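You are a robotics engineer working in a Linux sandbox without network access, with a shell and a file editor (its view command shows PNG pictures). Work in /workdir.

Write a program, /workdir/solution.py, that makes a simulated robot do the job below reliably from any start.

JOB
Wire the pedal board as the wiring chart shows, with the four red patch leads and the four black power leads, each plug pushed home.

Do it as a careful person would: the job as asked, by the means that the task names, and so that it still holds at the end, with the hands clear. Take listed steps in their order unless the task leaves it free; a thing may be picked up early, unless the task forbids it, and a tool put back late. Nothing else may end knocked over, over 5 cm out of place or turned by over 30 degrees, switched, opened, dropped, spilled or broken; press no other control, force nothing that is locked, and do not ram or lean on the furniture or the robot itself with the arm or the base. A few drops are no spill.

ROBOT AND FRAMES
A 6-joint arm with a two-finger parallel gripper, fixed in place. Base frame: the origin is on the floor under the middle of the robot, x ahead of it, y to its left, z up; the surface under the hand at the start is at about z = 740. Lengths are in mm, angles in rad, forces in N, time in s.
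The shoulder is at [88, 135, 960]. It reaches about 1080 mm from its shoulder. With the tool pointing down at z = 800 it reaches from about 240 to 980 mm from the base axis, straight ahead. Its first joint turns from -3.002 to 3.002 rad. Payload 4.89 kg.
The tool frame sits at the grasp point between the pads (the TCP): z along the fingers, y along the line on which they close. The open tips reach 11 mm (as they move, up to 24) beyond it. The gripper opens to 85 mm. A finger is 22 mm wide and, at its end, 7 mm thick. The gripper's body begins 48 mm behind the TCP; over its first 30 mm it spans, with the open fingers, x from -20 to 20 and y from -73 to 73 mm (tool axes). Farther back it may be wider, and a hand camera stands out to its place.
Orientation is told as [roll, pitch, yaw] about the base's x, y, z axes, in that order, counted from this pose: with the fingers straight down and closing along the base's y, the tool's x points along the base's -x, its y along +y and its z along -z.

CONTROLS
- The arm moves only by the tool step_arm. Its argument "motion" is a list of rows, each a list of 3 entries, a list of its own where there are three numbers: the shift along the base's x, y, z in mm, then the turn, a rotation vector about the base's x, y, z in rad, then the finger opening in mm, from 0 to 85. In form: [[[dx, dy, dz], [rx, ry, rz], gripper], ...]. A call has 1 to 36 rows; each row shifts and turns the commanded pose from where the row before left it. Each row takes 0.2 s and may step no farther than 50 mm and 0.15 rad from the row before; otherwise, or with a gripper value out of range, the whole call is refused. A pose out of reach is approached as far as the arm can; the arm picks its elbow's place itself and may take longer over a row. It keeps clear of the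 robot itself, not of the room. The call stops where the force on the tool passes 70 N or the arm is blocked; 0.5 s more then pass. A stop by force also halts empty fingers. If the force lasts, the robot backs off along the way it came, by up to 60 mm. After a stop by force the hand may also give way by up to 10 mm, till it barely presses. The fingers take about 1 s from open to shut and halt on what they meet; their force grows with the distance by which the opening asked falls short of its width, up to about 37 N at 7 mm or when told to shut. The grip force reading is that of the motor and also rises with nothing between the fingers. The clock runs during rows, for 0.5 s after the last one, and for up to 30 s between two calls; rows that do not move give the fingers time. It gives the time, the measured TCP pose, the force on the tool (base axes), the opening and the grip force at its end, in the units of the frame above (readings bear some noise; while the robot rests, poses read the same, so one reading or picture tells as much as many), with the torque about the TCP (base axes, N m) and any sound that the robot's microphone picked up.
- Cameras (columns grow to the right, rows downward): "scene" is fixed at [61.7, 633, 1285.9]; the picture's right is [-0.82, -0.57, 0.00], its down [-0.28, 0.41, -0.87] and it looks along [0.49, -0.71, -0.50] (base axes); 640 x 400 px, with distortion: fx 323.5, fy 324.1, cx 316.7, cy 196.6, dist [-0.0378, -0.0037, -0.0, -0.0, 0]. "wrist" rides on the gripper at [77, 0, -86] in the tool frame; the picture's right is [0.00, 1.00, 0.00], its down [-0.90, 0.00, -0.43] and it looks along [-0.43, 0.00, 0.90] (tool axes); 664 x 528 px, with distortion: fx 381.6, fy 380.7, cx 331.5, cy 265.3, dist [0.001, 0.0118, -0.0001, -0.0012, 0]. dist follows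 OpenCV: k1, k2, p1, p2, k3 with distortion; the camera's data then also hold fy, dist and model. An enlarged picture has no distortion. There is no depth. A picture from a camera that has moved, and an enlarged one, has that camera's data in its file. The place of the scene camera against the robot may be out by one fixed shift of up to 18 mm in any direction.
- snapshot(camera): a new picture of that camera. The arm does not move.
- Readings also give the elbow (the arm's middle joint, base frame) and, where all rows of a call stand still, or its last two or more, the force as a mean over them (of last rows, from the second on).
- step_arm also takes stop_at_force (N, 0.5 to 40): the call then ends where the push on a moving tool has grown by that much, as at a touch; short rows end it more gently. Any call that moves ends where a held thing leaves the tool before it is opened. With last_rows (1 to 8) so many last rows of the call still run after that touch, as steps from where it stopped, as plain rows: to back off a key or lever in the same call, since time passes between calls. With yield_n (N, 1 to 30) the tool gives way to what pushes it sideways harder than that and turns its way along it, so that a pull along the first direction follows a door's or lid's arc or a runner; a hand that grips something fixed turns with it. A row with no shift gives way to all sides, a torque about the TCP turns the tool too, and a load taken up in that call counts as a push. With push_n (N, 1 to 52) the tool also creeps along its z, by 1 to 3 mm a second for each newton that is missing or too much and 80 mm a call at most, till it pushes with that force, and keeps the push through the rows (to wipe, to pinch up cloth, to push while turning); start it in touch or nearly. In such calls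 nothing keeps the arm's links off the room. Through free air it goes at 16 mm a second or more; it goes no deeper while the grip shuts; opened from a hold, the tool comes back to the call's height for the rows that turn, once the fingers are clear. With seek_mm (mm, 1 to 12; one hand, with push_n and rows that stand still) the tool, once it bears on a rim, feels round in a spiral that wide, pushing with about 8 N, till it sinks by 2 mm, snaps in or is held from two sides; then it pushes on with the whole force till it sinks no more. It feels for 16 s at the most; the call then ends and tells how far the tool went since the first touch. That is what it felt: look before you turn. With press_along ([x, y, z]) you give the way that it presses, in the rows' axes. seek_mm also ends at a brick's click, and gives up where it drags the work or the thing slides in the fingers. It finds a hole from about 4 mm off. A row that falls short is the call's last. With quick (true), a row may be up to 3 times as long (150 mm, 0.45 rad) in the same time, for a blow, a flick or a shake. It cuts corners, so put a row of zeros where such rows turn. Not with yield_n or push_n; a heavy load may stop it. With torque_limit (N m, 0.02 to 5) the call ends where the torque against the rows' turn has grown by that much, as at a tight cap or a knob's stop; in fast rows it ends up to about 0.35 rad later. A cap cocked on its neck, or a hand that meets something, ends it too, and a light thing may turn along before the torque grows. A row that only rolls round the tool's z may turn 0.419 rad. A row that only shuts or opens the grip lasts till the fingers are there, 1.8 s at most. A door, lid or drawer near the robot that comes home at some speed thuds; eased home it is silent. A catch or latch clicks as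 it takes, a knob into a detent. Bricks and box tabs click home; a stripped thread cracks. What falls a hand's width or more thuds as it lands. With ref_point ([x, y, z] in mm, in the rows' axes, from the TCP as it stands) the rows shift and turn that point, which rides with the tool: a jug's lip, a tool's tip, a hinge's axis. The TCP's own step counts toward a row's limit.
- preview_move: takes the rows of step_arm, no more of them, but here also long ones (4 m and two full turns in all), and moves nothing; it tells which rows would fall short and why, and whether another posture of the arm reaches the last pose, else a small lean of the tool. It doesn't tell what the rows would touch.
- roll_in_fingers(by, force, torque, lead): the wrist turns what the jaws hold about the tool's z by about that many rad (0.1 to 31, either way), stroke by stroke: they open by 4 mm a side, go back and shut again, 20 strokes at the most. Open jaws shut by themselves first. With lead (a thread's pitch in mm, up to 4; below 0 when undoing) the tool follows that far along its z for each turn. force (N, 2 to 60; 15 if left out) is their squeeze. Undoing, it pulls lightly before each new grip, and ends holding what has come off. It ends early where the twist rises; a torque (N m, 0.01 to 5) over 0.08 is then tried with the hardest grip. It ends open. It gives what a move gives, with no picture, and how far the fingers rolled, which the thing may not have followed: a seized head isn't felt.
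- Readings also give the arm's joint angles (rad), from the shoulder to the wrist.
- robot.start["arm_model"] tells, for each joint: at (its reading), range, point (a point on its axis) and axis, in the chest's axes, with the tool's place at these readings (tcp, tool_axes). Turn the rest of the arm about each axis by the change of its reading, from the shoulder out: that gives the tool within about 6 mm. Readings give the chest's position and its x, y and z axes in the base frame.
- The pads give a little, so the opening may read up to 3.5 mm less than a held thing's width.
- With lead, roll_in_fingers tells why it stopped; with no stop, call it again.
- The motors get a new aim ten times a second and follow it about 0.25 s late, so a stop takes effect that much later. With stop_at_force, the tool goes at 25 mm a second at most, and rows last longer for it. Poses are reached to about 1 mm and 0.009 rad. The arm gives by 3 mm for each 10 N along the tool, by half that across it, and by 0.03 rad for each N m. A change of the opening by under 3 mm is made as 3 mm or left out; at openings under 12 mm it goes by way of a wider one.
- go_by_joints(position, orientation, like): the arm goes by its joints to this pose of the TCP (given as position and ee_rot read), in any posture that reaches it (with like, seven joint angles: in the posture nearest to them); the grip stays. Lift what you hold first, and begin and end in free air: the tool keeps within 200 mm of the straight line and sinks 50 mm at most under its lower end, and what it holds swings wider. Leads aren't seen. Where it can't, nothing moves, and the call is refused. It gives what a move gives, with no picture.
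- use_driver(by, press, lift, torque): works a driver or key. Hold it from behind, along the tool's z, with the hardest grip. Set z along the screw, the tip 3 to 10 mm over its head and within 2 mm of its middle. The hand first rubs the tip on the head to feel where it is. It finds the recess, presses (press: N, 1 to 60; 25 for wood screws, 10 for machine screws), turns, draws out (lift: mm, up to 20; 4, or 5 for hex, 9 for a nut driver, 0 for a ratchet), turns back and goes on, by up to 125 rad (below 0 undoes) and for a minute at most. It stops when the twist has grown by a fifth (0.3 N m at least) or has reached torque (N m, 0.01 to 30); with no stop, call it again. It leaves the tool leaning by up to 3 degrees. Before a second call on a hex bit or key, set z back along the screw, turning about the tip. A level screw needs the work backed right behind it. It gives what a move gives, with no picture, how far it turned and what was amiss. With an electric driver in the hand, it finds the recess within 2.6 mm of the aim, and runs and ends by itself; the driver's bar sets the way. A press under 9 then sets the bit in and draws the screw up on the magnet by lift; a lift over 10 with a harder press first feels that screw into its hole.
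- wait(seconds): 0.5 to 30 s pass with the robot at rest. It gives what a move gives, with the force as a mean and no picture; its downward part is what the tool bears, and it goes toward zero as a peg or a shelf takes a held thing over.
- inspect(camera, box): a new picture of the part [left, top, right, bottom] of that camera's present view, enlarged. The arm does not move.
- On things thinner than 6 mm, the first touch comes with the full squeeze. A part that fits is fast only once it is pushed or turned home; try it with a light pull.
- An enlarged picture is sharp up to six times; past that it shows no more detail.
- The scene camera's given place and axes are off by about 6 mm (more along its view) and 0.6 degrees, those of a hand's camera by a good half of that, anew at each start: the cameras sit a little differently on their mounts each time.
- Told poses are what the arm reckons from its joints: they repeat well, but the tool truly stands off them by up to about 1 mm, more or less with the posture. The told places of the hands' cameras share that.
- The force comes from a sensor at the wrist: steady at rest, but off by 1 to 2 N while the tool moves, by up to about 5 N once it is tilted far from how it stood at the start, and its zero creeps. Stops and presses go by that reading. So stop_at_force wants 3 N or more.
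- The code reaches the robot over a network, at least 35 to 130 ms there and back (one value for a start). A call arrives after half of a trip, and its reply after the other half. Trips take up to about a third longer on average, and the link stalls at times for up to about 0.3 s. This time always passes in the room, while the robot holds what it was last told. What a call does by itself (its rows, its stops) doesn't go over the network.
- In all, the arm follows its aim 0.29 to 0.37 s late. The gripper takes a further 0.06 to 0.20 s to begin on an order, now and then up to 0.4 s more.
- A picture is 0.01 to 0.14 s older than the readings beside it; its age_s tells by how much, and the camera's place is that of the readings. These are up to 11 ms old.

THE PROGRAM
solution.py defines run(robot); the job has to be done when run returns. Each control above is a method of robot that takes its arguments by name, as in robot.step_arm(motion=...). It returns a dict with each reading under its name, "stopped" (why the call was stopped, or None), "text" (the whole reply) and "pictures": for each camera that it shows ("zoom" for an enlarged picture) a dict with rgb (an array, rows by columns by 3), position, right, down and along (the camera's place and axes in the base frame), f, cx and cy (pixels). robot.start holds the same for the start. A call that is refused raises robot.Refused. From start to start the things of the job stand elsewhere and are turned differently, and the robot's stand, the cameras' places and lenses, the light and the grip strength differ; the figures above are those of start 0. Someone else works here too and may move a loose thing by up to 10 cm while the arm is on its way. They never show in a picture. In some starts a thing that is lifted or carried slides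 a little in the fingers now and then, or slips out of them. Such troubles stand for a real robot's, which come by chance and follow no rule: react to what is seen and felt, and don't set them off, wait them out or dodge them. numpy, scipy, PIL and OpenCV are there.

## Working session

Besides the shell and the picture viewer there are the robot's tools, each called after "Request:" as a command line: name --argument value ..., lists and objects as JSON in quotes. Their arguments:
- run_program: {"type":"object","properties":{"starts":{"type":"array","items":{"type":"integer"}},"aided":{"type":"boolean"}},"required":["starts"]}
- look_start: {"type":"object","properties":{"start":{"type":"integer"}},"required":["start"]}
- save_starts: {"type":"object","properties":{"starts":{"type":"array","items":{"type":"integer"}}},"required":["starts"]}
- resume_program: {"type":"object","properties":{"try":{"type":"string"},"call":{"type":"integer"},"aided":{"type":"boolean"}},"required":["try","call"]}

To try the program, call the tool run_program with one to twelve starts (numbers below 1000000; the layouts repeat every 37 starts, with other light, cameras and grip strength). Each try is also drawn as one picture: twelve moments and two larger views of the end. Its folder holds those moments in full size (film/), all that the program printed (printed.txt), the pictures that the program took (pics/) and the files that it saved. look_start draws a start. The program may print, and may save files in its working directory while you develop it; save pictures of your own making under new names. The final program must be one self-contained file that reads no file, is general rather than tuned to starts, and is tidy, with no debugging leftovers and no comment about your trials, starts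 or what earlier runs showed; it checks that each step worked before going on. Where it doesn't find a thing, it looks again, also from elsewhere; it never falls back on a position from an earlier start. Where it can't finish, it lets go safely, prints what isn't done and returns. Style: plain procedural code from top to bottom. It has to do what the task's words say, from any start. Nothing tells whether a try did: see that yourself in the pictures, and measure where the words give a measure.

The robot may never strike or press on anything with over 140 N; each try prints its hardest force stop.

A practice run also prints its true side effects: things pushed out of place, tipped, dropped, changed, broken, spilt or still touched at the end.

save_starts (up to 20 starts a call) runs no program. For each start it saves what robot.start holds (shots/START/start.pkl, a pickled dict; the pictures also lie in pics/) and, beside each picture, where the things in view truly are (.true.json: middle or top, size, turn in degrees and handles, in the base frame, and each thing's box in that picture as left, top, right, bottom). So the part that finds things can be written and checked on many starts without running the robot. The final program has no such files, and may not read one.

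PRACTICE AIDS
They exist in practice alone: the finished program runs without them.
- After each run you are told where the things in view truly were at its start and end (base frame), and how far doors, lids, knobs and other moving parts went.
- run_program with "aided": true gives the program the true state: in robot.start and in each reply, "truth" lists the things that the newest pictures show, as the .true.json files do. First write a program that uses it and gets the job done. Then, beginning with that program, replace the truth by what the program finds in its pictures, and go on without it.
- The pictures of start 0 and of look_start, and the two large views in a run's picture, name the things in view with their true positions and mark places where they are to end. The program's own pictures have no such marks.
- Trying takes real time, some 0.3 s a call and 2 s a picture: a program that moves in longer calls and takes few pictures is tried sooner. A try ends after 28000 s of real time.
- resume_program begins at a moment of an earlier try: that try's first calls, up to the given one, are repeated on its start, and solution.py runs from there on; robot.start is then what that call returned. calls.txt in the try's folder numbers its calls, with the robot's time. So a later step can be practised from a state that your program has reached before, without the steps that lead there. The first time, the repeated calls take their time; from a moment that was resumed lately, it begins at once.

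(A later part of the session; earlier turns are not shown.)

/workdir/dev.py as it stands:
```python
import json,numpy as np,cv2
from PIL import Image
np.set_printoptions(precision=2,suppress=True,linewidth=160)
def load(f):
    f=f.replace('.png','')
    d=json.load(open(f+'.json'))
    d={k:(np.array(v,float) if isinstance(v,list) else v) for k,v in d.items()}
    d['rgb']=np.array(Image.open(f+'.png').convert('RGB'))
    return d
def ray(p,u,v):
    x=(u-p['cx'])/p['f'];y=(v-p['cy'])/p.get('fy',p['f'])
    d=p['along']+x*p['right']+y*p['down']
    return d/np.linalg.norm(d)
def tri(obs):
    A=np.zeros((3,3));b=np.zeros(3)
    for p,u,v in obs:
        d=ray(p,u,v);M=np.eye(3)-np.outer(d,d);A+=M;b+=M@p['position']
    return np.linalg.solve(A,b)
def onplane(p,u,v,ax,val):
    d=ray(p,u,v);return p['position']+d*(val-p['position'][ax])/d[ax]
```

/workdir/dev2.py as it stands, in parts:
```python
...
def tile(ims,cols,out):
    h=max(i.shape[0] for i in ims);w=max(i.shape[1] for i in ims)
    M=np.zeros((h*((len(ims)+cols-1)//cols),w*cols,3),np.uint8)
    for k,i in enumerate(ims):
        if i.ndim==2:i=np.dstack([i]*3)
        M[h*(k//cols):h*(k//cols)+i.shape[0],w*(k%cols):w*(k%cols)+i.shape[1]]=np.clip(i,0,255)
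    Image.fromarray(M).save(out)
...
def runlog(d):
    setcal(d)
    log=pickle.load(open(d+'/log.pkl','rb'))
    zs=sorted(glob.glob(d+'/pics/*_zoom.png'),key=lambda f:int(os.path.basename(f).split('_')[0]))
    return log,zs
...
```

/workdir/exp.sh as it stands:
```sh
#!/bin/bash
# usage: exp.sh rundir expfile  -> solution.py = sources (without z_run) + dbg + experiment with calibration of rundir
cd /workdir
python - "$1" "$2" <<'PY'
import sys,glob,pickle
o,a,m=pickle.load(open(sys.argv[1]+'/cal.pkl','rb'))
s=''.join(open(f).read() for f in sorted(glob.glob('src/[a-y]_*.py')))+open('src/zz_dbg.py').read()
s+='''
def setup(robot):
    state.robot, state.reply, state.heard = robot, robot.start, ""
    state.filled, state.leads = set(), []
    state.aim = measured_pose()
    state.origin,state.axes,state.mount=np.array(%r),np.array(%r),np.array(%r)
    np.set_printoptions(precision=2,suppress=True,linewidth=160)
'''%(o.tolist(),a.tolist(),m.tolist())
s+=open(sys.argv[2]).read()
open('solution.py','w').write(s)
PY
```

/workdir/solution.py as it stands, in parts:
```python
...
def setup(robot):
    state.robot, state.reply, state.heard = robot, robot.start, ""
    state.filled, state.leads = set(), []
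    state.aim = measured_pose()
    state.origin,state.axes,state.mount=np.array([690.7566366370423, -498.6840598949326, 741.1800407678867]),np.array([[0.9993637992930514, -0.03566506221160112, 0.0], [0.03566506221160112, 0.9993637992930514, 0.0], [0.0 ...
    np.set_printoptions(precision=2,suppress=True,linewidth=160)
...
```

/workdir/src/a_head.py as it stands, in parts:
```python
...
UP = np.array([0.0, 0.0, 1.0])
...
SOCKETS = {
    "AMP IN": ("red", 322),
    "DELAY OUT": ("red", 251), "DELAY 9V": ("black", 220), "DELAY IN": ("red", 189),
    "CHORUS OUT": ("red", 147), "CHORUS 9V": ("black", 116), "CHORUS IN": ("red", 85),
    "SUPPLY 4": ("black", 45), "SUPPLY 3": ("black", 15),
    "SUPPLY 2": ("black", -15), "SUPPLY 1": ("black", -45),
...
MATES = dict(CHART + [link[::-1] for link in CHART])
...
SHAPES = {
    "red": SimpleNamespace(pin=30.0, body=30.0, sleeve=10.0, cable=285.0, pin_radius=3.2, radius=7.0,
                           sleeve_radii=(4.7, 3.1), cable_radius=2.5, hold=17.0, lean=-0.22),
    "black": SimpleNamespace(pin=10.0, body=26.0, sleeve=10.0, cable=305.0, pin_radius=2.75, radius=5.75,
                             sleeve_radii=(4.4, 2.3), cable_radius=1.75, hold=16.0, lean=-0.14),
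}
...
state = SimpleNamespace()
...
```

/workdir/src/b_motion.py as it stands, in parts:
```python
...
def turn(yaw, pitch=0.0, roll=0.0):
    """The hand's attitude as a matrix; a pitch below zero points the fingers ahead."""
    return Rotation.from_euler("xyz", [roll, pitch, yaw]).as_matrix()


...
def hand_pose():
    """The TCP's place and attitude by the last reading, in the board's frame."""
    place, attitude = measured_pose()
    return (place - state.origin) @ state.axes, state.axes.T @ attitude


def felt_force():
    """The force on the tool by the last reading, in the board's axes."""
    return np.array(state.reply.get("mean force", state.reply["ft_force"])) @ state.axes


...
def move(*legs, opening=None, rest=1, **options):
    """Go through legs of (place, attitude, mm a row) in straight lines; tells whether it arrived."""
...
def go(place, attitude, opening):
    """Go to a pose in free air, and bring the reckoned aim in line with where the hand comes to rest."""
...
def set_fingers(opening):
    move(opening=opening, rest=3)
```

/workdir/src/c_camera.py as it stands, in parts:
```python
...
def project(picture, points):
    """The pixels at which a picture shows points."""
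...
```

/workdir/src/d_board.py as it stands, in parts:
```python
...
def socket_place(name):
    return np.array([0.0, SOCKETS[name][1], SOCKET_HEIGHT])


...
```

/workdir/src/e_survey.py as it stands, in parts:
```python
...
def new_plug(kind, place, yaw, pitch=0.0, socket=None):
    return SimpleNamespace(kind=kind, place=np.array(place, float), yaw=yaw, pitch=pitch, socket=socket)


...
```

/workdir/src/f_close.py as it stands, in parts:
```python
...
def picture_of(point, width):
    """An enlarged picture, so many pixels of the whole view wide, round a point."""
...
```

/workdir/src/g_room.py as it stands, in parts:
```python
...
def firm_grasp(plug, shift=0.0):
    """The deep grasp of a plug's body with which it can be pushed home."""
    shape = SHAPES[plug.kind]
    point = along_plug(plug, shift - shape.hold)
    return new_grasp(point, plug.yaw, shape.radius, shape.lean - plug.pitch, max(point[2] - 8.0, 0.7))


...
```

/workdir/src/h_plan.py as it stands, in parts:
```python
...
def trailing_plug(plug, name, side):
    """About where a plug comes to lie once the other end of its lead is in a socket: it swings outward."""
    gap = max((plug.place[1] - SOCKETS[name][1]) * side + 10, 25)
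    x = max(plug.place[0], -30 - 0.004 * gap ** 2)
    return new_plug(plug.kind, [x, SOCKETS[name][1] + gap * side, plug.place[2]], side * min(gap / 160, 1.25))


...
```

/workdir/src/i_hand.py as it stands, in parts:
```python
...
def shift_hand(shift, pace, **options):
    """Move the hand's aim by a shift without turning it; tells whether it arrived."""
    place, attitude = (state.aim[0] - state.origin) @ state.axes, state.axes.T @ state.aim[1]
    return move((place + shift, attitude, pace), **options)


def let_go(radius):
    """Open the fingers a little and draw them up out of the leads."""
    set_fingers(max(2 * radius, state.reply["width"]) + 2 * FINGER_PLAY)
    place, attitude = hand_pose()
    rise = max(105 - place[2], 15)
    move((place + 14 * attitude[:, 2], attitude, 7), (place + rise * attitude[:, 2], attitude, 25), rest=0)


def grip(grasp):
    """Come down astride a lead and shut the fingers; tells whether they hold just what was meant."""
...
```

View /tmp/m.png

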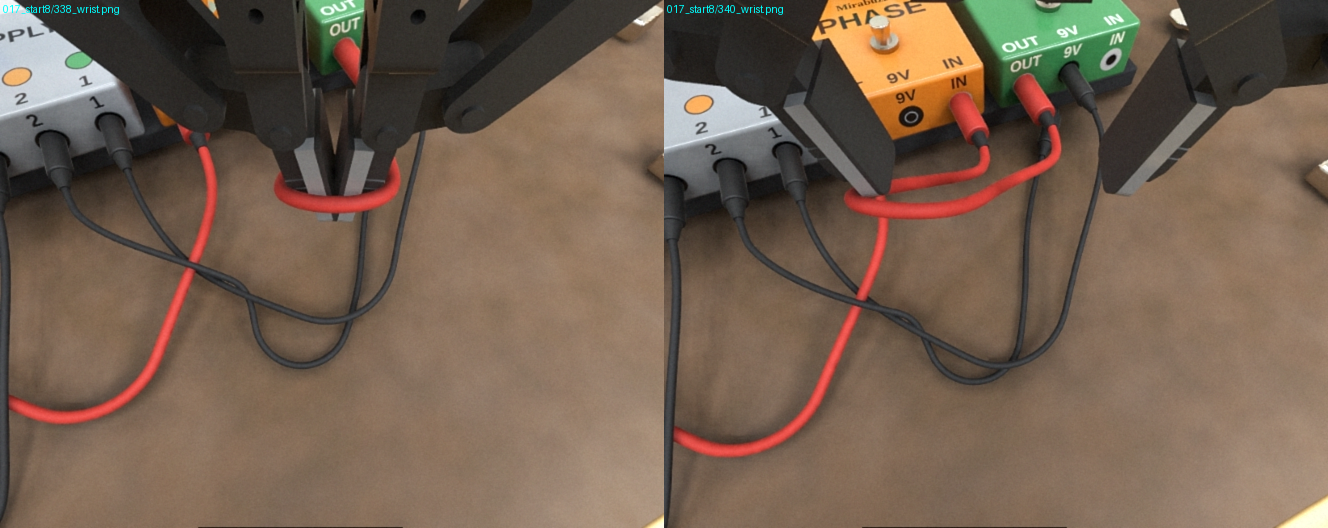

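```bash
cd /workdir && cat > trail.py <<'EOF'
exec(open('/workdir/dev2.py').read())
R=[]
for d in sum([glob.glob('runs/%s*'%a) for a in sys.argv[1:]],[]):
    log,zs=runlog(d)
    S=None;job=None
    for e in log:
        if e[1]=='SURVEY':
            N=e[-1]
            if job is not None and job[1] in N.filled and MATES[job[1]] not in N.filled:
                l=min(S.leads,key=lambda l:min(np.linalg.norm(p.place-job[0].place) for p in l.plugs))
                q=max(l.plugs,key=lambda p:np.linalg.norm(p.place-job[0].place))
                r=[p for l in N.leads if job[1] in [p.socket for p in l.plugs] for p in l.plugs if not p.socket]
                ys=SOCKETS[job[1]][1];side=np.sign(SOCKETS[MATES[job[1]]][1]-ys)
                if r:
                    t=trailing_plug(q,job[1],side)
                    R.append((q.kind=='red',(q.place[1]-ys)*side,q.place[0],q.yaw*side*100,(r[0].place[1]-ys)*side,r[0].place[0],r[0].yaw*side*100,(t.place[1]-r[0].place[1])*side,t.place[0]-r[0].place[0],(t.yaw-r[0].yaw)*side*100))
            S=N;job=None
        if e[1]=='JOB': job=e[2:]
R=np.array(sorted(R));np.save('/tmp/trail.npy',R)
if len(R)<80:
  for r in R: print('RB'[1-int(r[0])],'%d %d %d > %d %d %d'%tuple(r[1:7]),end=' | ')
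print();print(R[:,7:].mean(0),R[:,7:].std(0))
EOF
python trail.py 015 012; grep -h " rim " runs/015_start[1379]/log.txt | awk '{print $4 $5}' | tr -d '[' | cut -c1-5 | tr '\n' ' '; echo; grep -h "push DELAY OUT" runs/015_start1/log.txt | cut -c1-140; grep -h "push CHORUS OUT" runs/015_start4/log.txt | cut -c1-140; grep -h " seek " runs/015_start[13]/log.txt | cut -c1-80
```

```text
B 12 -105 -8 > 45 -42 18 | B 13 -66 -4 > 34 -39 -14 | B 14 -59 0 > 31 -24 -2 | B 18 -65 21 > 35 -48 -5 | B 23 -49 2 > 36 -26 3 | B 23 -57 24 > 41 -27 11 | B 27 -52 -12 > 42 -27 8 | B 36 -74 -19 > 62 -44 32 | B 37 -72 -24 > 61 -41 26 | B 51 -39 -1 > 59 -31 21 | B 63 -45 6 > 69 -26 14 | B 67 -55 15 > 77 -49 39 | B 74 -42 -4 > 80 -36 30 | B 75 -57 0 > 85 -49 42 | B 77 -31 -7 > 82 -27 26 | B 78 -30 -21 > 82 -27 17 | B 106 -29 -17 > 112 -22 37 | B 109 -121 10 > 129 -114 103 | B 112 -170 4 > 140 -162 140 | B 119 -119 -8 > 163 -142 114 | B 120 -125 40 > 135 -122 110 | B 139 -53 8 > 145 -52 69 | B 140 -112 11 > 197 -74 87 | B 147 -69 0 > 156 -66 79 | B 154 -102 9 > 175 -83 54 | B 207 -97 -14 > 212 -98 119 | B 242 -56 20 > 226 -66 114 | B 242 -86 -1 > 235 -89 124 | B 243 -81 18 > 243 -86 112 | B 264 -73 -29 > 241 -76 122 | B 267 -103 30 > 232 -110 136 | B 273 -43 -13 > 226 -60 113 | B 276 -36 28 > 229 -58 112 | B 281 -33 -8 > 222 -60 106 | R -17 -68 13 > 0 -22 -49 | R -13 -64 4 > 2 -21 -52 | R -3 -92 -2 > 20 -25 -23 | R 20 -104 4 > 94 -35 49 | R 21 -61 3 > 34 -26 -6 | R 23 -96 15 > 67 -24 30 | R 26 -76 -10 > 44 -27 2 | R 32 -102 -7 > 72 -24 30 | R 39 -121 -5 > 86 -28 47 | R 54 -64 -6 > 76 -24 35 | R 55 -78 6 > 84 -28 43 | R 65 -97 -15 > 98 -41 59 | R 98 -103 -18 > 119 -70 86 | R 99 -86 -28 > 123 -81 88 | R 108 -132 23 > 132 -136 125 | R 109 -91 2 > 122 -73 89 | R 112 -108 18 > 128 -92 102 | R 112 -114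 -14 > 125 -87 93 | R 114 -141 -49 > 127 -79 93 | R 115 -57 16 > 118 -56 75 | R 115 -120 11 > 131 -102 110 | R 118 -80 -21 > 124 -69 85 | R 120 -110 -47 > 126 -75 85 | R 123 -112 12 > 135 -102 106 | R 123 -82 -22 > 131 -75 91 | R 124 -62 -18 > 124 -60 73 | R 124 -104 -35 > 134 -75 92 | R 127 -81 52 > 131 -80 95 | R 128 -69 0 > 130 -65 85 | R 130 -81 -47 > 129 -68 85 | R 136 -71 -8 > 137 -75 83 | R 138 -100 -1 > 143 -91 104 | R 140 -118 -46 > 143 -86 102 | R 157 -87 -4 > 144 -84 102 | 
[-0.14 -1.03  3.03] [21.73 17.5  23.79]
-7.68 -9.40 -8.78 -9.16 -9.06 -8.67 -9.81 -9.91 -8.95 -9.31 -8.95 -8.54 -8.14 -8.14 -8.74 -28.1 -8.72 -7.26 -9.51 -8.06 -9.97 -8.39 -7.73 -9.37 -8.83 -9.31 -9.62 -7.39 -8.68 
  646 p90 push DELAY OUT [-11.27   0.16   0.28] [ 6.09  0.34 -1.  ] (0.04 0.24 0.02)  True
  648 p90 push DELAY OUT [-10.28   0.29   0.28] [ 1.69  0.24 -0.4 ] (0.04 0.28 0.02)  True
  650 p90 push DELAY OUT [-9.77  0.1   0.38] [ 1.9  -0.15 -0.4 ] (0.11 0.25 -0.02)  True
  652 p90 push DELAY OUT [-8.18  0.54  0.08] [ 1.7  -0.06 -0.6 ] (0.12 0.32 0.03)  True
  653 p90 push DELAY OUT [-5.48  0.4   0.08] [ 4.94 -1.48 -0.5 ] (0.13 0.21 0.03)  True
  174 p24 push CHORUS OUT [ 0.09 -0.25 -0.08] [-1.5   0.71  1.4 ] (-0.16 0.02 0.02) snap True
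  176 p24 push CHORUS OUT [ 0.19 -0.45  0.02] [-1.69  1.31  1.2 ] (-0.19 0.02 0.02) snap True
  178 p24 push CHORUS OUT [ 0.19 -0.55  0.02] [-1.9   0.71  0.4 ] (-0.14 -0.04 0.05) snap True
  180 p24 push CHORUS OUT [ 0.29 -0.55  0.12] [-1.9   0.71  0.1 ] (-0.19 -0.01 0.01) snap True
  181 p24 push CHORUS OUT [ 0.39 -0.65  0.12] [-2.1   0.01  1.5 ] (-0.12 -0.09 0.03) snap True
   61 p6 seek [1.33 0.21 1.02] [-7.77  0.73  1.05] snap stopped in row 3: it san
   96 p12 seek [1.11 0.25 1.87] [-7.85  0.26  1.64] snap stopped in row 3: it sa
  133 p18 seek [1.31 0.88 1.47] [-7.99  1.17  0.77] snap stopped in row 3: it sa
  171 p24 seek [0.94 0.31 2.43] [-7.82  0.45  0.64] snap stopped in row 3: it sa
  305 p42 seek [1.34 0.15 1.68] [-7.91  0.44  1.06] snap stopped in row 3: it sa
  344 p48 seek [2.03 0.26 1.68] [-8.57  0.96  1.25] snap stopped in row 3: it sa
  566 p78 seek [0.9  0.05 1.79] [-7.91  0.59  1.47] snap stopped in row 3: it sa
  608 p84 seek [1.2  0.38 1.47] [-7.68  0.72  0.84] snap stopped in row 3: it sa
  142 p18 seek [1.35 0.26 1.13] [-7.85  1.62 -0.2 ] snap stopped in row 3: it sa
  179 p24 seek [1.61 0.64 1.36] [-8.32  1.49  0.51] snap stopped in row 3: it sa
  218 p30 seek [1.66 0.24 1.77] [-8.25  0.9   1.47] snap stopped in row 3: it sa
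  256 p36 seek [ 1.93 -0.49  0.92] [-7.63  1.78  0.05] snap stopped in row 3: it
  379 p54 seek [1.26 0.28 1.29] [-8.01  1.97  0.24] snap stopped in row 3: it sa
  574 p82 seek [2.17 0.05 0.88] [-7.54  0.64  0.26] snap stopped in row 3: it sa
  615 p88 seek [2.08 0.19 1.69] [-7.91  1.13  0.68] snap stopped in row 3: it sa
  701 p100 seek [-0.74  0.32  0.63] [-9.58  0.65  0.02]  stopped in row 3: it sa
```

```bash
cd /workdir && cat > /tmp/t.py <<'EOF'
exec(open('/workdir/dev2.py').read())
out=[]
for d in sorted(glob.glob('runs/015*'))+['runs/012_start0']:
    log,zs=runlog(d);o=[]
    for e in log:
        if e[1]=='held0': a=zs[e[0]-1]
        if e[1]=='held1':
            b=zs[e[0]-1]
            A,B=[cv2.GaussianBlur(np.log(load(f)['rgb'][...,0].astype(np.float32)+8),(0,0),2) for f in (a,b)]
            A,B=[cv2.Sobel(x,-1,0,1) for x in (A,B)]
            p=load(b);pl,at=e[3];c=project(p,pl+at@e[4][0]);u=int(c[0])
            m=cv2.matchTemplate(np.pad(B,((40,40),(0,0)))[0:300+80,u-45:u+45],A[0:300,u-45:u+45],cv2.TM_CCOEFF_NORMED)[:,0]
            s=m.argmax()-40;o.append('%s%d'%(e[2][0],s))
            if abs(s)>3 or m.max()<.5: out.append((abs(s),a,b))
    print(d,*o)
out.sort(reverse=True)
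tile([np.clip(load(f)['rgb'][:,170:490]*1.7,0,255)[::2,::2] for s,a,b in out[:10] for f in (a,b)],10,'/tmp/m.png')
EOF
python /tmp/t.py
```

```text
runs/015_start1 b0 b0 b0 b0 r0 r1 b0 b0 r0 r0 r0 r1 b-1 b-1 r0 r0
runs/015_start2 b0 b0 b0 b0 r0 r0 r0 r0 b0 b-1 r0 r0 b-1 b0 r0 r0
runs/015_start3 r0 r0 b0 b0 b0 b-1 r0 r0 b0 b0 r0 r0 b-1 b-1 r0 r-6
runs/015_start4 b0 b0 r0 r0 b0 b0 r0 r1 b0 b0 r1 r1 b0 b0 r0 r0
runs/015_start5 b0 b0 b0 b0 r0 r0 r0 b0 b-1 r0 b0 b0 r0 r0
runs/015_start7 b-7 b0 r0 r1 b0 b0 r0 r0 b0 b0 r0 r0 b0 b1 r0 r0
runs/015_start8 b0 b0 b0 b0 r1 r2 r0 r1 b-1 b0 b0 r0 r1 r0
runs/015_start9 b0 b-1 b0 b0 r0 r0 b0 b0 r0 r0 r0 r2 b0 b0 r0 r1
runs/012_start0 b0 b0 r0 r1 b0 b0 b-1 b0 r0 r1 r-1 r1
```

View /tmp/m.png

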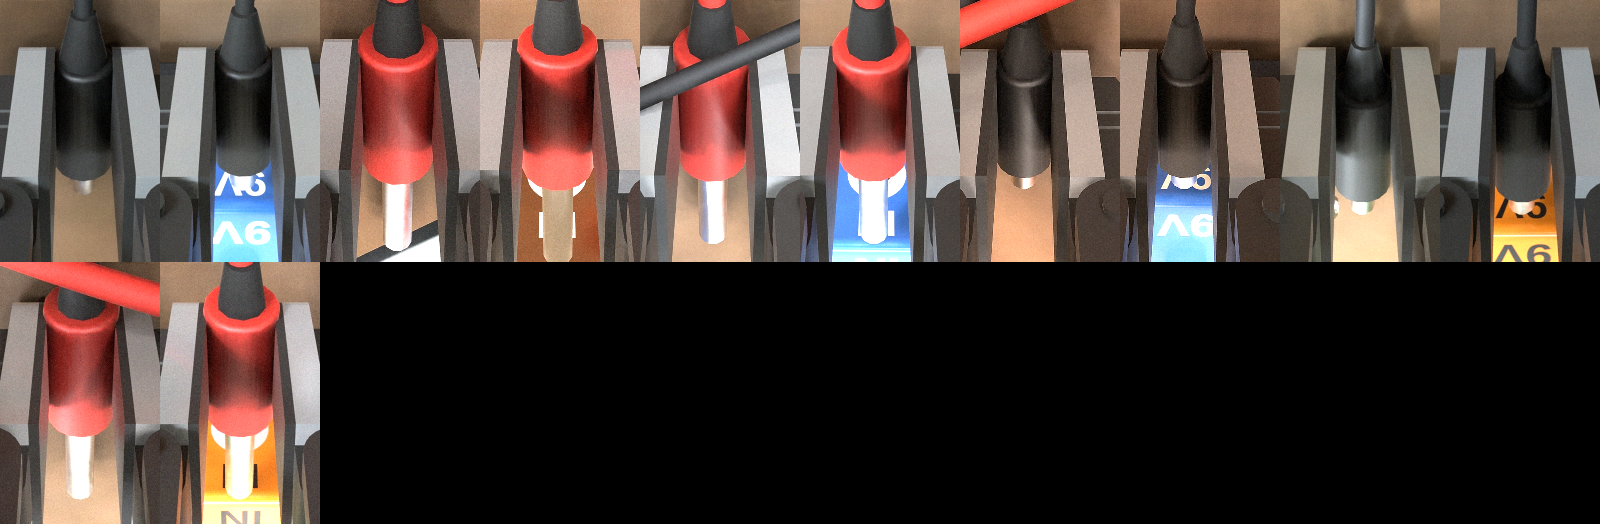

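```bash
cd /workdir && grep -B3 -m1 "push DELAY OUT" runs/015_start1/log.txt | cut -c1-120; awk '$2>636 && $2<647' runs/015_start1/calls.txt | tr '\n' ';'
cat > /tmp/e1.py <<'EOF'
def rep(t,p): print(t,hand_pose()[0]-p,felt_force(),state.reply['width'],state.heard,'%.0f'%state.reply['time'],(state.reply['stopped'] or '')[:60]); state.heard=''
def press(f=18,rest=12):
    move(rest=rest,push_n=f,press_along=state.axes[:,0].tolist())
def views():
    for y,names in ((236,('DELAY OUT','DELAY 9V','DELAY IN')),(30,('SUPPLY 4','SUPPLY 3','SUPPLY 2'))):
        go(np.array([-30,y,135.]),turn(0,-.15),85)
        for n in names: picture_of(socket_place(n)-[20,0,0],130)
def run(robot):
    setup(robot); state.opening=0.0
    p,a=hand_pose()
    move((p+[14,0,0],a,3)); rep('in',p)
    press(); rep('press',p); print([l for l in state.reply['text'].split('\n')][-3:])
    move(rest=2); rep('rest',p)
    shift_hand([-2,0,0],2,rest=2); rep('back2',p)
    let_go(7); go(p+80*UP,a,20); go(p+70*UP,a,20)
    views()
    for name,out in (('DELAY OUT',8),('SUPPLY 3',4)):
        kind=SOCKETS[name][0];sh=SHAPES[kind]
        pl=new_plug(kind,socket_place(name),0.)
        g=firm_grasp(pl); print(grip(g)); p=hand_pose()[0]
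        shift_hand([-out,0,0],1,rest=2); rep('pulled',p); let_go(sh.radius)
    views()
    for name,out in (('DELAY OUT',5),('SUPPLY 3',2)):
        kind=SOCKETS[name][0];sh=SHAPES[kind]
        pl=new_plug(kind,socket_place(name)-[out,0,0],0.)
        g=firm_grasp(pl,sh.hold-sh.body-14)
        move((g.place+60*g.attitude[:,2],g.attitude,45),(g.place,g.attitude,8),opening=16); set_fingers(0); p=hand_pose()[0]; rep('sleeve',p)
        press(20); rep('press',p)
        let_go(sh.radius); go(p+80*UP,a,20); go(p+70*UP,a,20)
    views()
EOF
./exp.sh runs/015_start1 /tmp/e1.py
```

```text
  639 p89 carried 0.00 True 14.00 [-0.2 -0.1 -1. ] None
  639 p90 held1 red ([-56.92 251.18  74.49] ..) ([ 16.88   0.   -21.98] ..)
  641 p90 before [-33.48   0.23   0.18] [ 0.02 -0.7  -0.7 ] False
  646 p90 push DELAY OUT [-11.27   0.16   0.28] [ 6.09  0.34 -1.  ] (0.04 0.24 0.02)  True
322 639.3 s step_arm;323 639.4 s inspect;324 641.2 s step_arm;325 643.4 s step_arm;326 646.2 s step_arm;
```

```bash
cd /workdir && ls && wc -l src/* && cat build.sh exp.sh && cat /tmp/e1.py && cat src/a_head.py src/b_motion.py
```

```text
build.sh
dev.py
dev2.py
e0.npy
exp.sh
lib0.py
mont.py
pics
runs
shots
solution.py
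src
start0
summ.py
t1.py
t_cal.py
trail.py
   55 src/a_head.py
   86 src/b_motion.py
   53 src/c_camera.py
  106 src/d_board.py
  216 src/e_survey.py
   98 src/f_close.py
  139 src/g_room.py
   80 src/h_plan.py
  155 src/i_hand.py
   27 src/z_run.py
   48 src/zz_dbg.py
 1063 total
#!/bin/bash
cd /workdir
if [ "$1" = final ]; then cat src/[a-z]_*.py | grep -v '#DBG' > solution.py; else cat src/[a-z]_*.py src/zz_dbg.py > solution.py; fi
python -c "import ast;ast.parse(open('solution.py').read())"; wc -l solution.py; date
#!/bin/bash
# usage: exp.sh rundir expfile  -> solution.py = sources (without z_run) + dbg + experiment with calibration of rundir
cd /workdir
python - "$1" "$2" <<'PY'
import sys,glob,pickle
o,a,m=pickle.load(open(sys.argv[1]+'/cal.pkl','rb'))
s=''.join(open(f).read() for f in sorted(glob.glob('src/[a-y]_*.py')))+open('src/zz_dbg.py').read()
s+='''
def setup(robot):
    state.robot, state.reply, state.heard = robot, robot.start, ""
    state.filled, state.leads = set(), []
    state.aim = measured_pose()
    state.origin,state.axes,state.mount=np.array(%r),np.array(%r),np.array(%r)
    np.set_printoptions(precision=2,suppress=True,linewidth=160)
'''%(o.tolist(),a.tolist(),m.tolist())
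s+=open(sys.argv[2]).read()
open('solution.py','w').write(s)
PY
def rep(t,p): print(t,hand_pose()[0]-p,felt_force(),state.reply['width'],state.heard,'%.0f'%state.reply['time'],(state.reply['stopped'] or '')[:60]); state.heard=''
def press(f=18,rest=12):
    move(rest=rest,push_n=f,press_along=state.axes[:,0].tolist())
def views():
    for y,names in ((236,('DELAY OUT','DELAY 9V','DELAY IN')),(30,('SUPPLY 4','SUPPLY 3','SUPPLY 2'))):
        go(np.array([-30,y,135.]),turn(0,-.15),85)
        for n in names: picture_of(socket_place(n)-[20,0,0],130)
def run(robot):
    setup(robot); state.opening=0.0
    p,a=hand_pose()
    move((p+[14,0,0],a,3)); rep('in',p)
    press(); rep('press',p); print([l for l in state.reply['text'].split('\n')][-3:])
    move(rest=2); rep('rest',p)
    shift_hand([-2,0,0],2,rest=2); rep('back2',p)
    let_go(7); go(p+80*UP,a,20); go(p+70*UP,a,20)
    views()
    for name,out in (('DELAY OUT',8),('SUPPLY 3',4)):
        kind=SOCKETS[name][0];sh=SHAPES[kind]
        pl=new_plug(kind,socket_place(name),0.)
        g=firm_grasp(pl); print(grip(g)); p=hand_pose()[0]
        shift_hand([-out,0,0],1,rest=2); rep('pulled',p); let_go(sh.radius)
    views()
    for name,out in (('DELAY OUT',5),('SUPPLY 3',2)):
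        kind=SOCKETS[name][0];sh=SHAPES[kind]
        pl=new_plug(kind,socket_place(name)-[out,0,0],0.)
        g=firm_grasp(pl,sh.hold-sh.body-14)
        move((g.place+60*g.attitude[:,2],g.attitude,45),(g.place,g.attitude,8),opening=16); set_fingers(0); p=hand_pose()[0]; rep('sleeve',p)
        press(20); rep('press',p)
        let_go(sh.radius); go(p+80*UP,a,20); go(p+70*UP,a,20)
    views()
"""Wire the pedal board: red leads from each OUT to the next IN, black ones from the supply."""
import itertools
from types import SimpleNamespace

import cv2
import numpy as np
from scipy import ndimage
from scipy.optimize import least_squares
from scipy.spatial.transform import Rotation

UP = np.array([0.0, 0.0, 1.0])

# Each socket: the plug it takes, and its place along the board (mm left of the supply's middle).
SOCKETS = {
    "AMP IN": ("red", 322),
    "DELAY OUT": ("red", 251), "DELAY 9V": ("black", 220), "DELAY IN": ("red", 189),
    "CHORUS OUT": ("red", 147), "CHORUS 9V": ("black", 116), "CHORUS IN": ("red", 85),
    "SUPPLY 4": ("black", 45), "SUPPLY 3": ("black", 15),
    "SUPPLY 2": ("black", -15), "SUPPLY 1": ("black", -45),
    "PHASE OUT": ("red", -85), "PHASE 9V": ("black", -116), "PHASE IN": ("red", -147),
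    "DRIVE OUT": ("red", -189), "DRIVE 9V": ("black", -220), "DRIVE IN": ("red", -251),
}
CHART = [
    ("DRIVE OUT", "PHASE IN"), ("PHASE OUT", "CHORUS IN"),
    ("CHORUS OUT", "DELAY IN"), ("DELAY OUT", "AMP IN"),
    ("SUPPLY 1", "DRIVE 9V"), ("SUPPLY 2", "PHASE 9V"),
    ("SUPPLY 3", "CHORUS 9V"), ("SUPPLY 4", "DELAY 9V"),
]
MATES = dict(CHART + [link[::-1] for link in CHART])
# Lengths and radii of a lead's parts. A plug's place is the middle of its body's front face;
# the fingers hold it so far behind that, and lean back to keep the hand off the amp.
SHAPES = {
    "red": SimpleNamespace(pin=30.0, body=30.0, sleeve=10.0, cable=285.0, pin_radius=3.2, radius=7.0,
                           sleeve_radii=(4.7, 3.1), cable_radius=2.5, hold=17.0, lean=-0.22),
    "black": SimpleNamespace(pin=10.0, body=26.0, sleeve=10.0, cable=305.0, pin_radius=2.75, radius=5.75,
                             sleeve_radii=(4.4, 2.3), cable_radius=1.75, hold=16.0, lean=-0.14),
}
BENCH_Z = 740.0
SOCKET_HEIGHT = 35.0
PEDAL_HEIGHT = 56.0
CARRY_HEIGHT = 57.0
ARM = SimpleNamespace(foot=(60.0, 0.0, 960.0), offset=134.0, span=817.0, wrist=100.0, hand=242.0)
FINGER_REACH = 24.3     # from the TCP to the tips of nearly shut fingers
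FINGER_HALF_WIDTH = 11.0
FINGER_PLAY = 2.5       # between an open finger and what it is about to grip

# The board's frame has its origin on the bench under the middle of the supply's front face:
# x into the sockets, y along the board to the left, z up. All work is done in that frame.
state = SimpleNamespace()


class Trouble(Exception):
    """The job can't go on."""


# ---------------------------------------------------------------- moving the hand

def turn(yaw, pitch=0.0, roll=0.0):
    """The hand's attitude as a matrix; a pitch below zero points the fingers ahead."""
    return Rotation.from_euler("xyz", [roll, pitch, yaw]).as_matrix()


def heading(yaw, pitch=0.0):
    """Unit vectors for yaws and upward pitches."""
    yaw, pitch = np.broadcast_arrays(yaw, pitch)
    return np.stack([np.cos(yaw) * np.cos(pitch), np.sin(yaw) * np.cos(pitch), np.sin(pitch)], -1)


def wrapped(angle):
    return (angle + np.pi) % (2 * np.pi) - np.pi


def measured_pose():
    """The TCP's place and attitude by the last reading, in the base frame."""
    roll, pitch, yaw = state.reply["ee_rot"]
    return np.array(state.reply["position"]), turn(yaw, pitch, roll)


def hand_pose():
    """The TCP's place and attitude by the last reading, in the board's frame."""
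    place, attitude = measured_pose()
    return (place - state.origin) @ state.axes, state.axes.T @ attitude


def felt_force():
    """The force on the tool by the last reading, in the board's axes."""
    return np.array(state.reply.get("mean force", state.reply["ft_force"])) @ state.axes


def in_reach(place, attitude):
    """Whether the arm gets the hand into a pose without stretching out fully."""
    up = state.axes @ attitude[:, 2]
    wrist = state.origin + state.axes @ place + ARM.hand * up - ARM.foot
    side = heading(np.arctan2(wrist[1], wrist[0]) + np.arccos(ARM.offset / np.hypot(*wrist[:2])))
    link = np.cross(side, up)
    return np.linalg.norm(wrist - ARM.offset * side - ARM.wrist * link / np.linalg.norm(link)) < ARM.span - 12


def send(rows, **options):
    """Run rows of step_arm; tells whether all of them ran."""
    for first in range(0, len(rows), 36):
        state.reply = state.robot.step_arm(motion=rows[first:first + 36], **options)
        state.heard += str(state.reply.get("heard", ""))
        if state.reply["stopped"] or "out of reach" in state.reply["text"]:
            state.aim = measured_pose()
            return False
    return True


def move(*legs, opening=None, rest=1, **options):
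    """Go through legs of (place, attitude, mm a row) in straight lines; tells whether it arrived."""
    if opening is not None:
        state.opening = float(opening)
    rows = []
    for place, attitude, pace in legs:
        start, facing = state.aim
        shift = state.origin + state.axes @ place - start
        swing = Rotation.from_matrix(state.axes @ attitude @ facing.T).as_rotvec()
        count = int(max(np.linalg.norm(shift) / pace, np.linalg.norm(swing) / 0.13)) + 1
        share = np.linspace(0, 1, count + 1)[:, None]
        # The arm takes rows to 0.1 mm and 0.001 rad, so they are rounded without adding up errors.
        shifts, swings = np.round(share * shift, 1), np.round(share * swing, 3)
        rows += [[a.tolist(), b.tolist(), state.opening]
                 for a, b in zip(np.diff(shifts, axis=0), np.diff(swings, axis=0))]
        state.aim = start + shifts[-1], Rotation.from_rotvec(swings[-1]).as_matrix() @ facing
    return send(rows + [[[0, 0, 0], [0, 0, 0], state.opening]] * rest, **options)


def go(place, attitude, opening):
    """Go to a pose in free air, and bring the reckoned aim in line with where the hand comes to rest."""
    move((place, attitude, 45), opening=opening, rest=2)
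    (aim, facing), (place, attitude) = state.aim, measured_pose()
    swing = Rotation.from_matrix(attitude @ facing.T).as_rotvec()
    share = 1.0 if np.linalg.norm(place - aim) > 2 or np.linalg.norm(swing) > 0.02 else 0.35
    state.aim = aim + share * (place - aim), Rotation.from_rotvec(share * swing).as_matrix() @ facing


def set_fingers(opening):
    move(opening=opening, rest=3)
```

Request:
resume_program --try "015_start1" --call 325 --aided true

```text
start 1: the program crashed; ended at 659 s after 9 calls; force stops 0; side effects: none; picture: runs/018_start1/film.png
truly, at the start (base frame, mm): red patch lead middle [525.0, -763.0, 743.0]; red patch plug middle [629.0, -762.0, 747.0], turned -78.0 degrees; red patch plug middle [620.0, -721.0, 747.0], turned -78.0 degrees; black power lead middle [499.0, -590.0, 743.0]; black power plug middle [580.0, -648.0, 746.0], turned -114.0 degrees; black power plug middle [595.0, -609.0, 746.0], turned -112.0 degrees; black power lead middle [567.0, -569.0, 742.0]; black power plug middle [665.0, -586.0, 746.0], turned -87.0 degrees; black power plug middle [662.0, -544.0, 746.0], turned -87.0 degrees; red patch lead middle [552.0, -450.0, 743.0]; red patch plug middle [646.0, -492.0, 747.0], turned -102.0 degrees; red patch plug middle [655.0, -451.0, 747.0], turned -102.0 degrees; black power lead middle [572.0, -385.0, 742.0]; black power plug middle [667.0, -413.0, 746.0], turned -95.0 degrees; black power plug middle [670.0, -372.0, 746.0], turned -95.0 degrees; red patch lead middle [517.0, -293.0, 743.0]
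truly, at the end (base frame, mm): red patch lead middle [614.0, -658.0, 763.0]; red patch plug middle [714.0, -682.0, 775.0], turned -91.0 degrees; red patch plug middle [715.0, -640.0, 775.0], turned -91.0 degrees; black power lead middle [621.0, -621.0, 761.0]; black power plug middle [705.0, -712.0, 775.0], turned -92.0 degrees; black power plug middle [709.0, -538.0, 775.0], turned -91.0 degrees; black power lead middle [615.0, -557.0, 758.0]; black power plug middle [707.0, -608.0, 775.0], turned -92.0 degrees; black power plug middle [710.0, -508.0, 775.0], turned -91.0 degrees; red patch lead middle [628.0, -491.0, 762.0]; red patch plug middle [716.0, -577.0, 775.0], turned -92.0 degrees; red patch plug middle [720.0, -408.0, 775.0], turned -91.0 degrees; black power lead middle [628.0, -366.0, 762.0]; black power plug middle [711.0, -447.0, 775.0], turned -92.0 degrees; black power plug middle [715.0, -273.0, 775.0], turned -89.0 degrees; red patch lead middle [627.0, -346.0, 763.0]
in [12.2   0.29  0.1 ] [-6.84  1.64  0.8 ] 14.0  645 
press [15.9   0.18  0.5 ] [-14.72   1.62   3.03] 14.0  648 
["joints allow a turn about the tool's z of: [3.491, -2.443]", 'chest position: [-0.3, 0.2, 960.1]', 'chest axes: [[1.0, 0.0, 0.0005], [0.0, 1.0, -0.0001], [-0.0005, 0.0001, 1.0]]']
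rest [15.9   0.18  0.4 ] [-15.94   1.51   3.71] 14.0  650 
back2 [16.    0.08  0.5 ] [-10.42   1.78   2.75] 14.0  651 
Traceback (most recent call last):
  File "solution.py", line 1059, in run
    views()
    ~~~~~^^
  File "solution.py", line 1050, in views
    for n in names: picture_of(socket_place(n)-[20,0,0],130)
                    ~~~~~~~~~~^^^^^^^^^^^^^^^^^^^^^^^^^^^^^^
  File "solution.py", line 588, in picture_of
    lens = state.robot.start["pictures"]["wrist"]
           ~~~~~~~~~~~~~~~~~~~~~~~~~~~~~^^^^^^^^^
KeyError: 'wrist'
```

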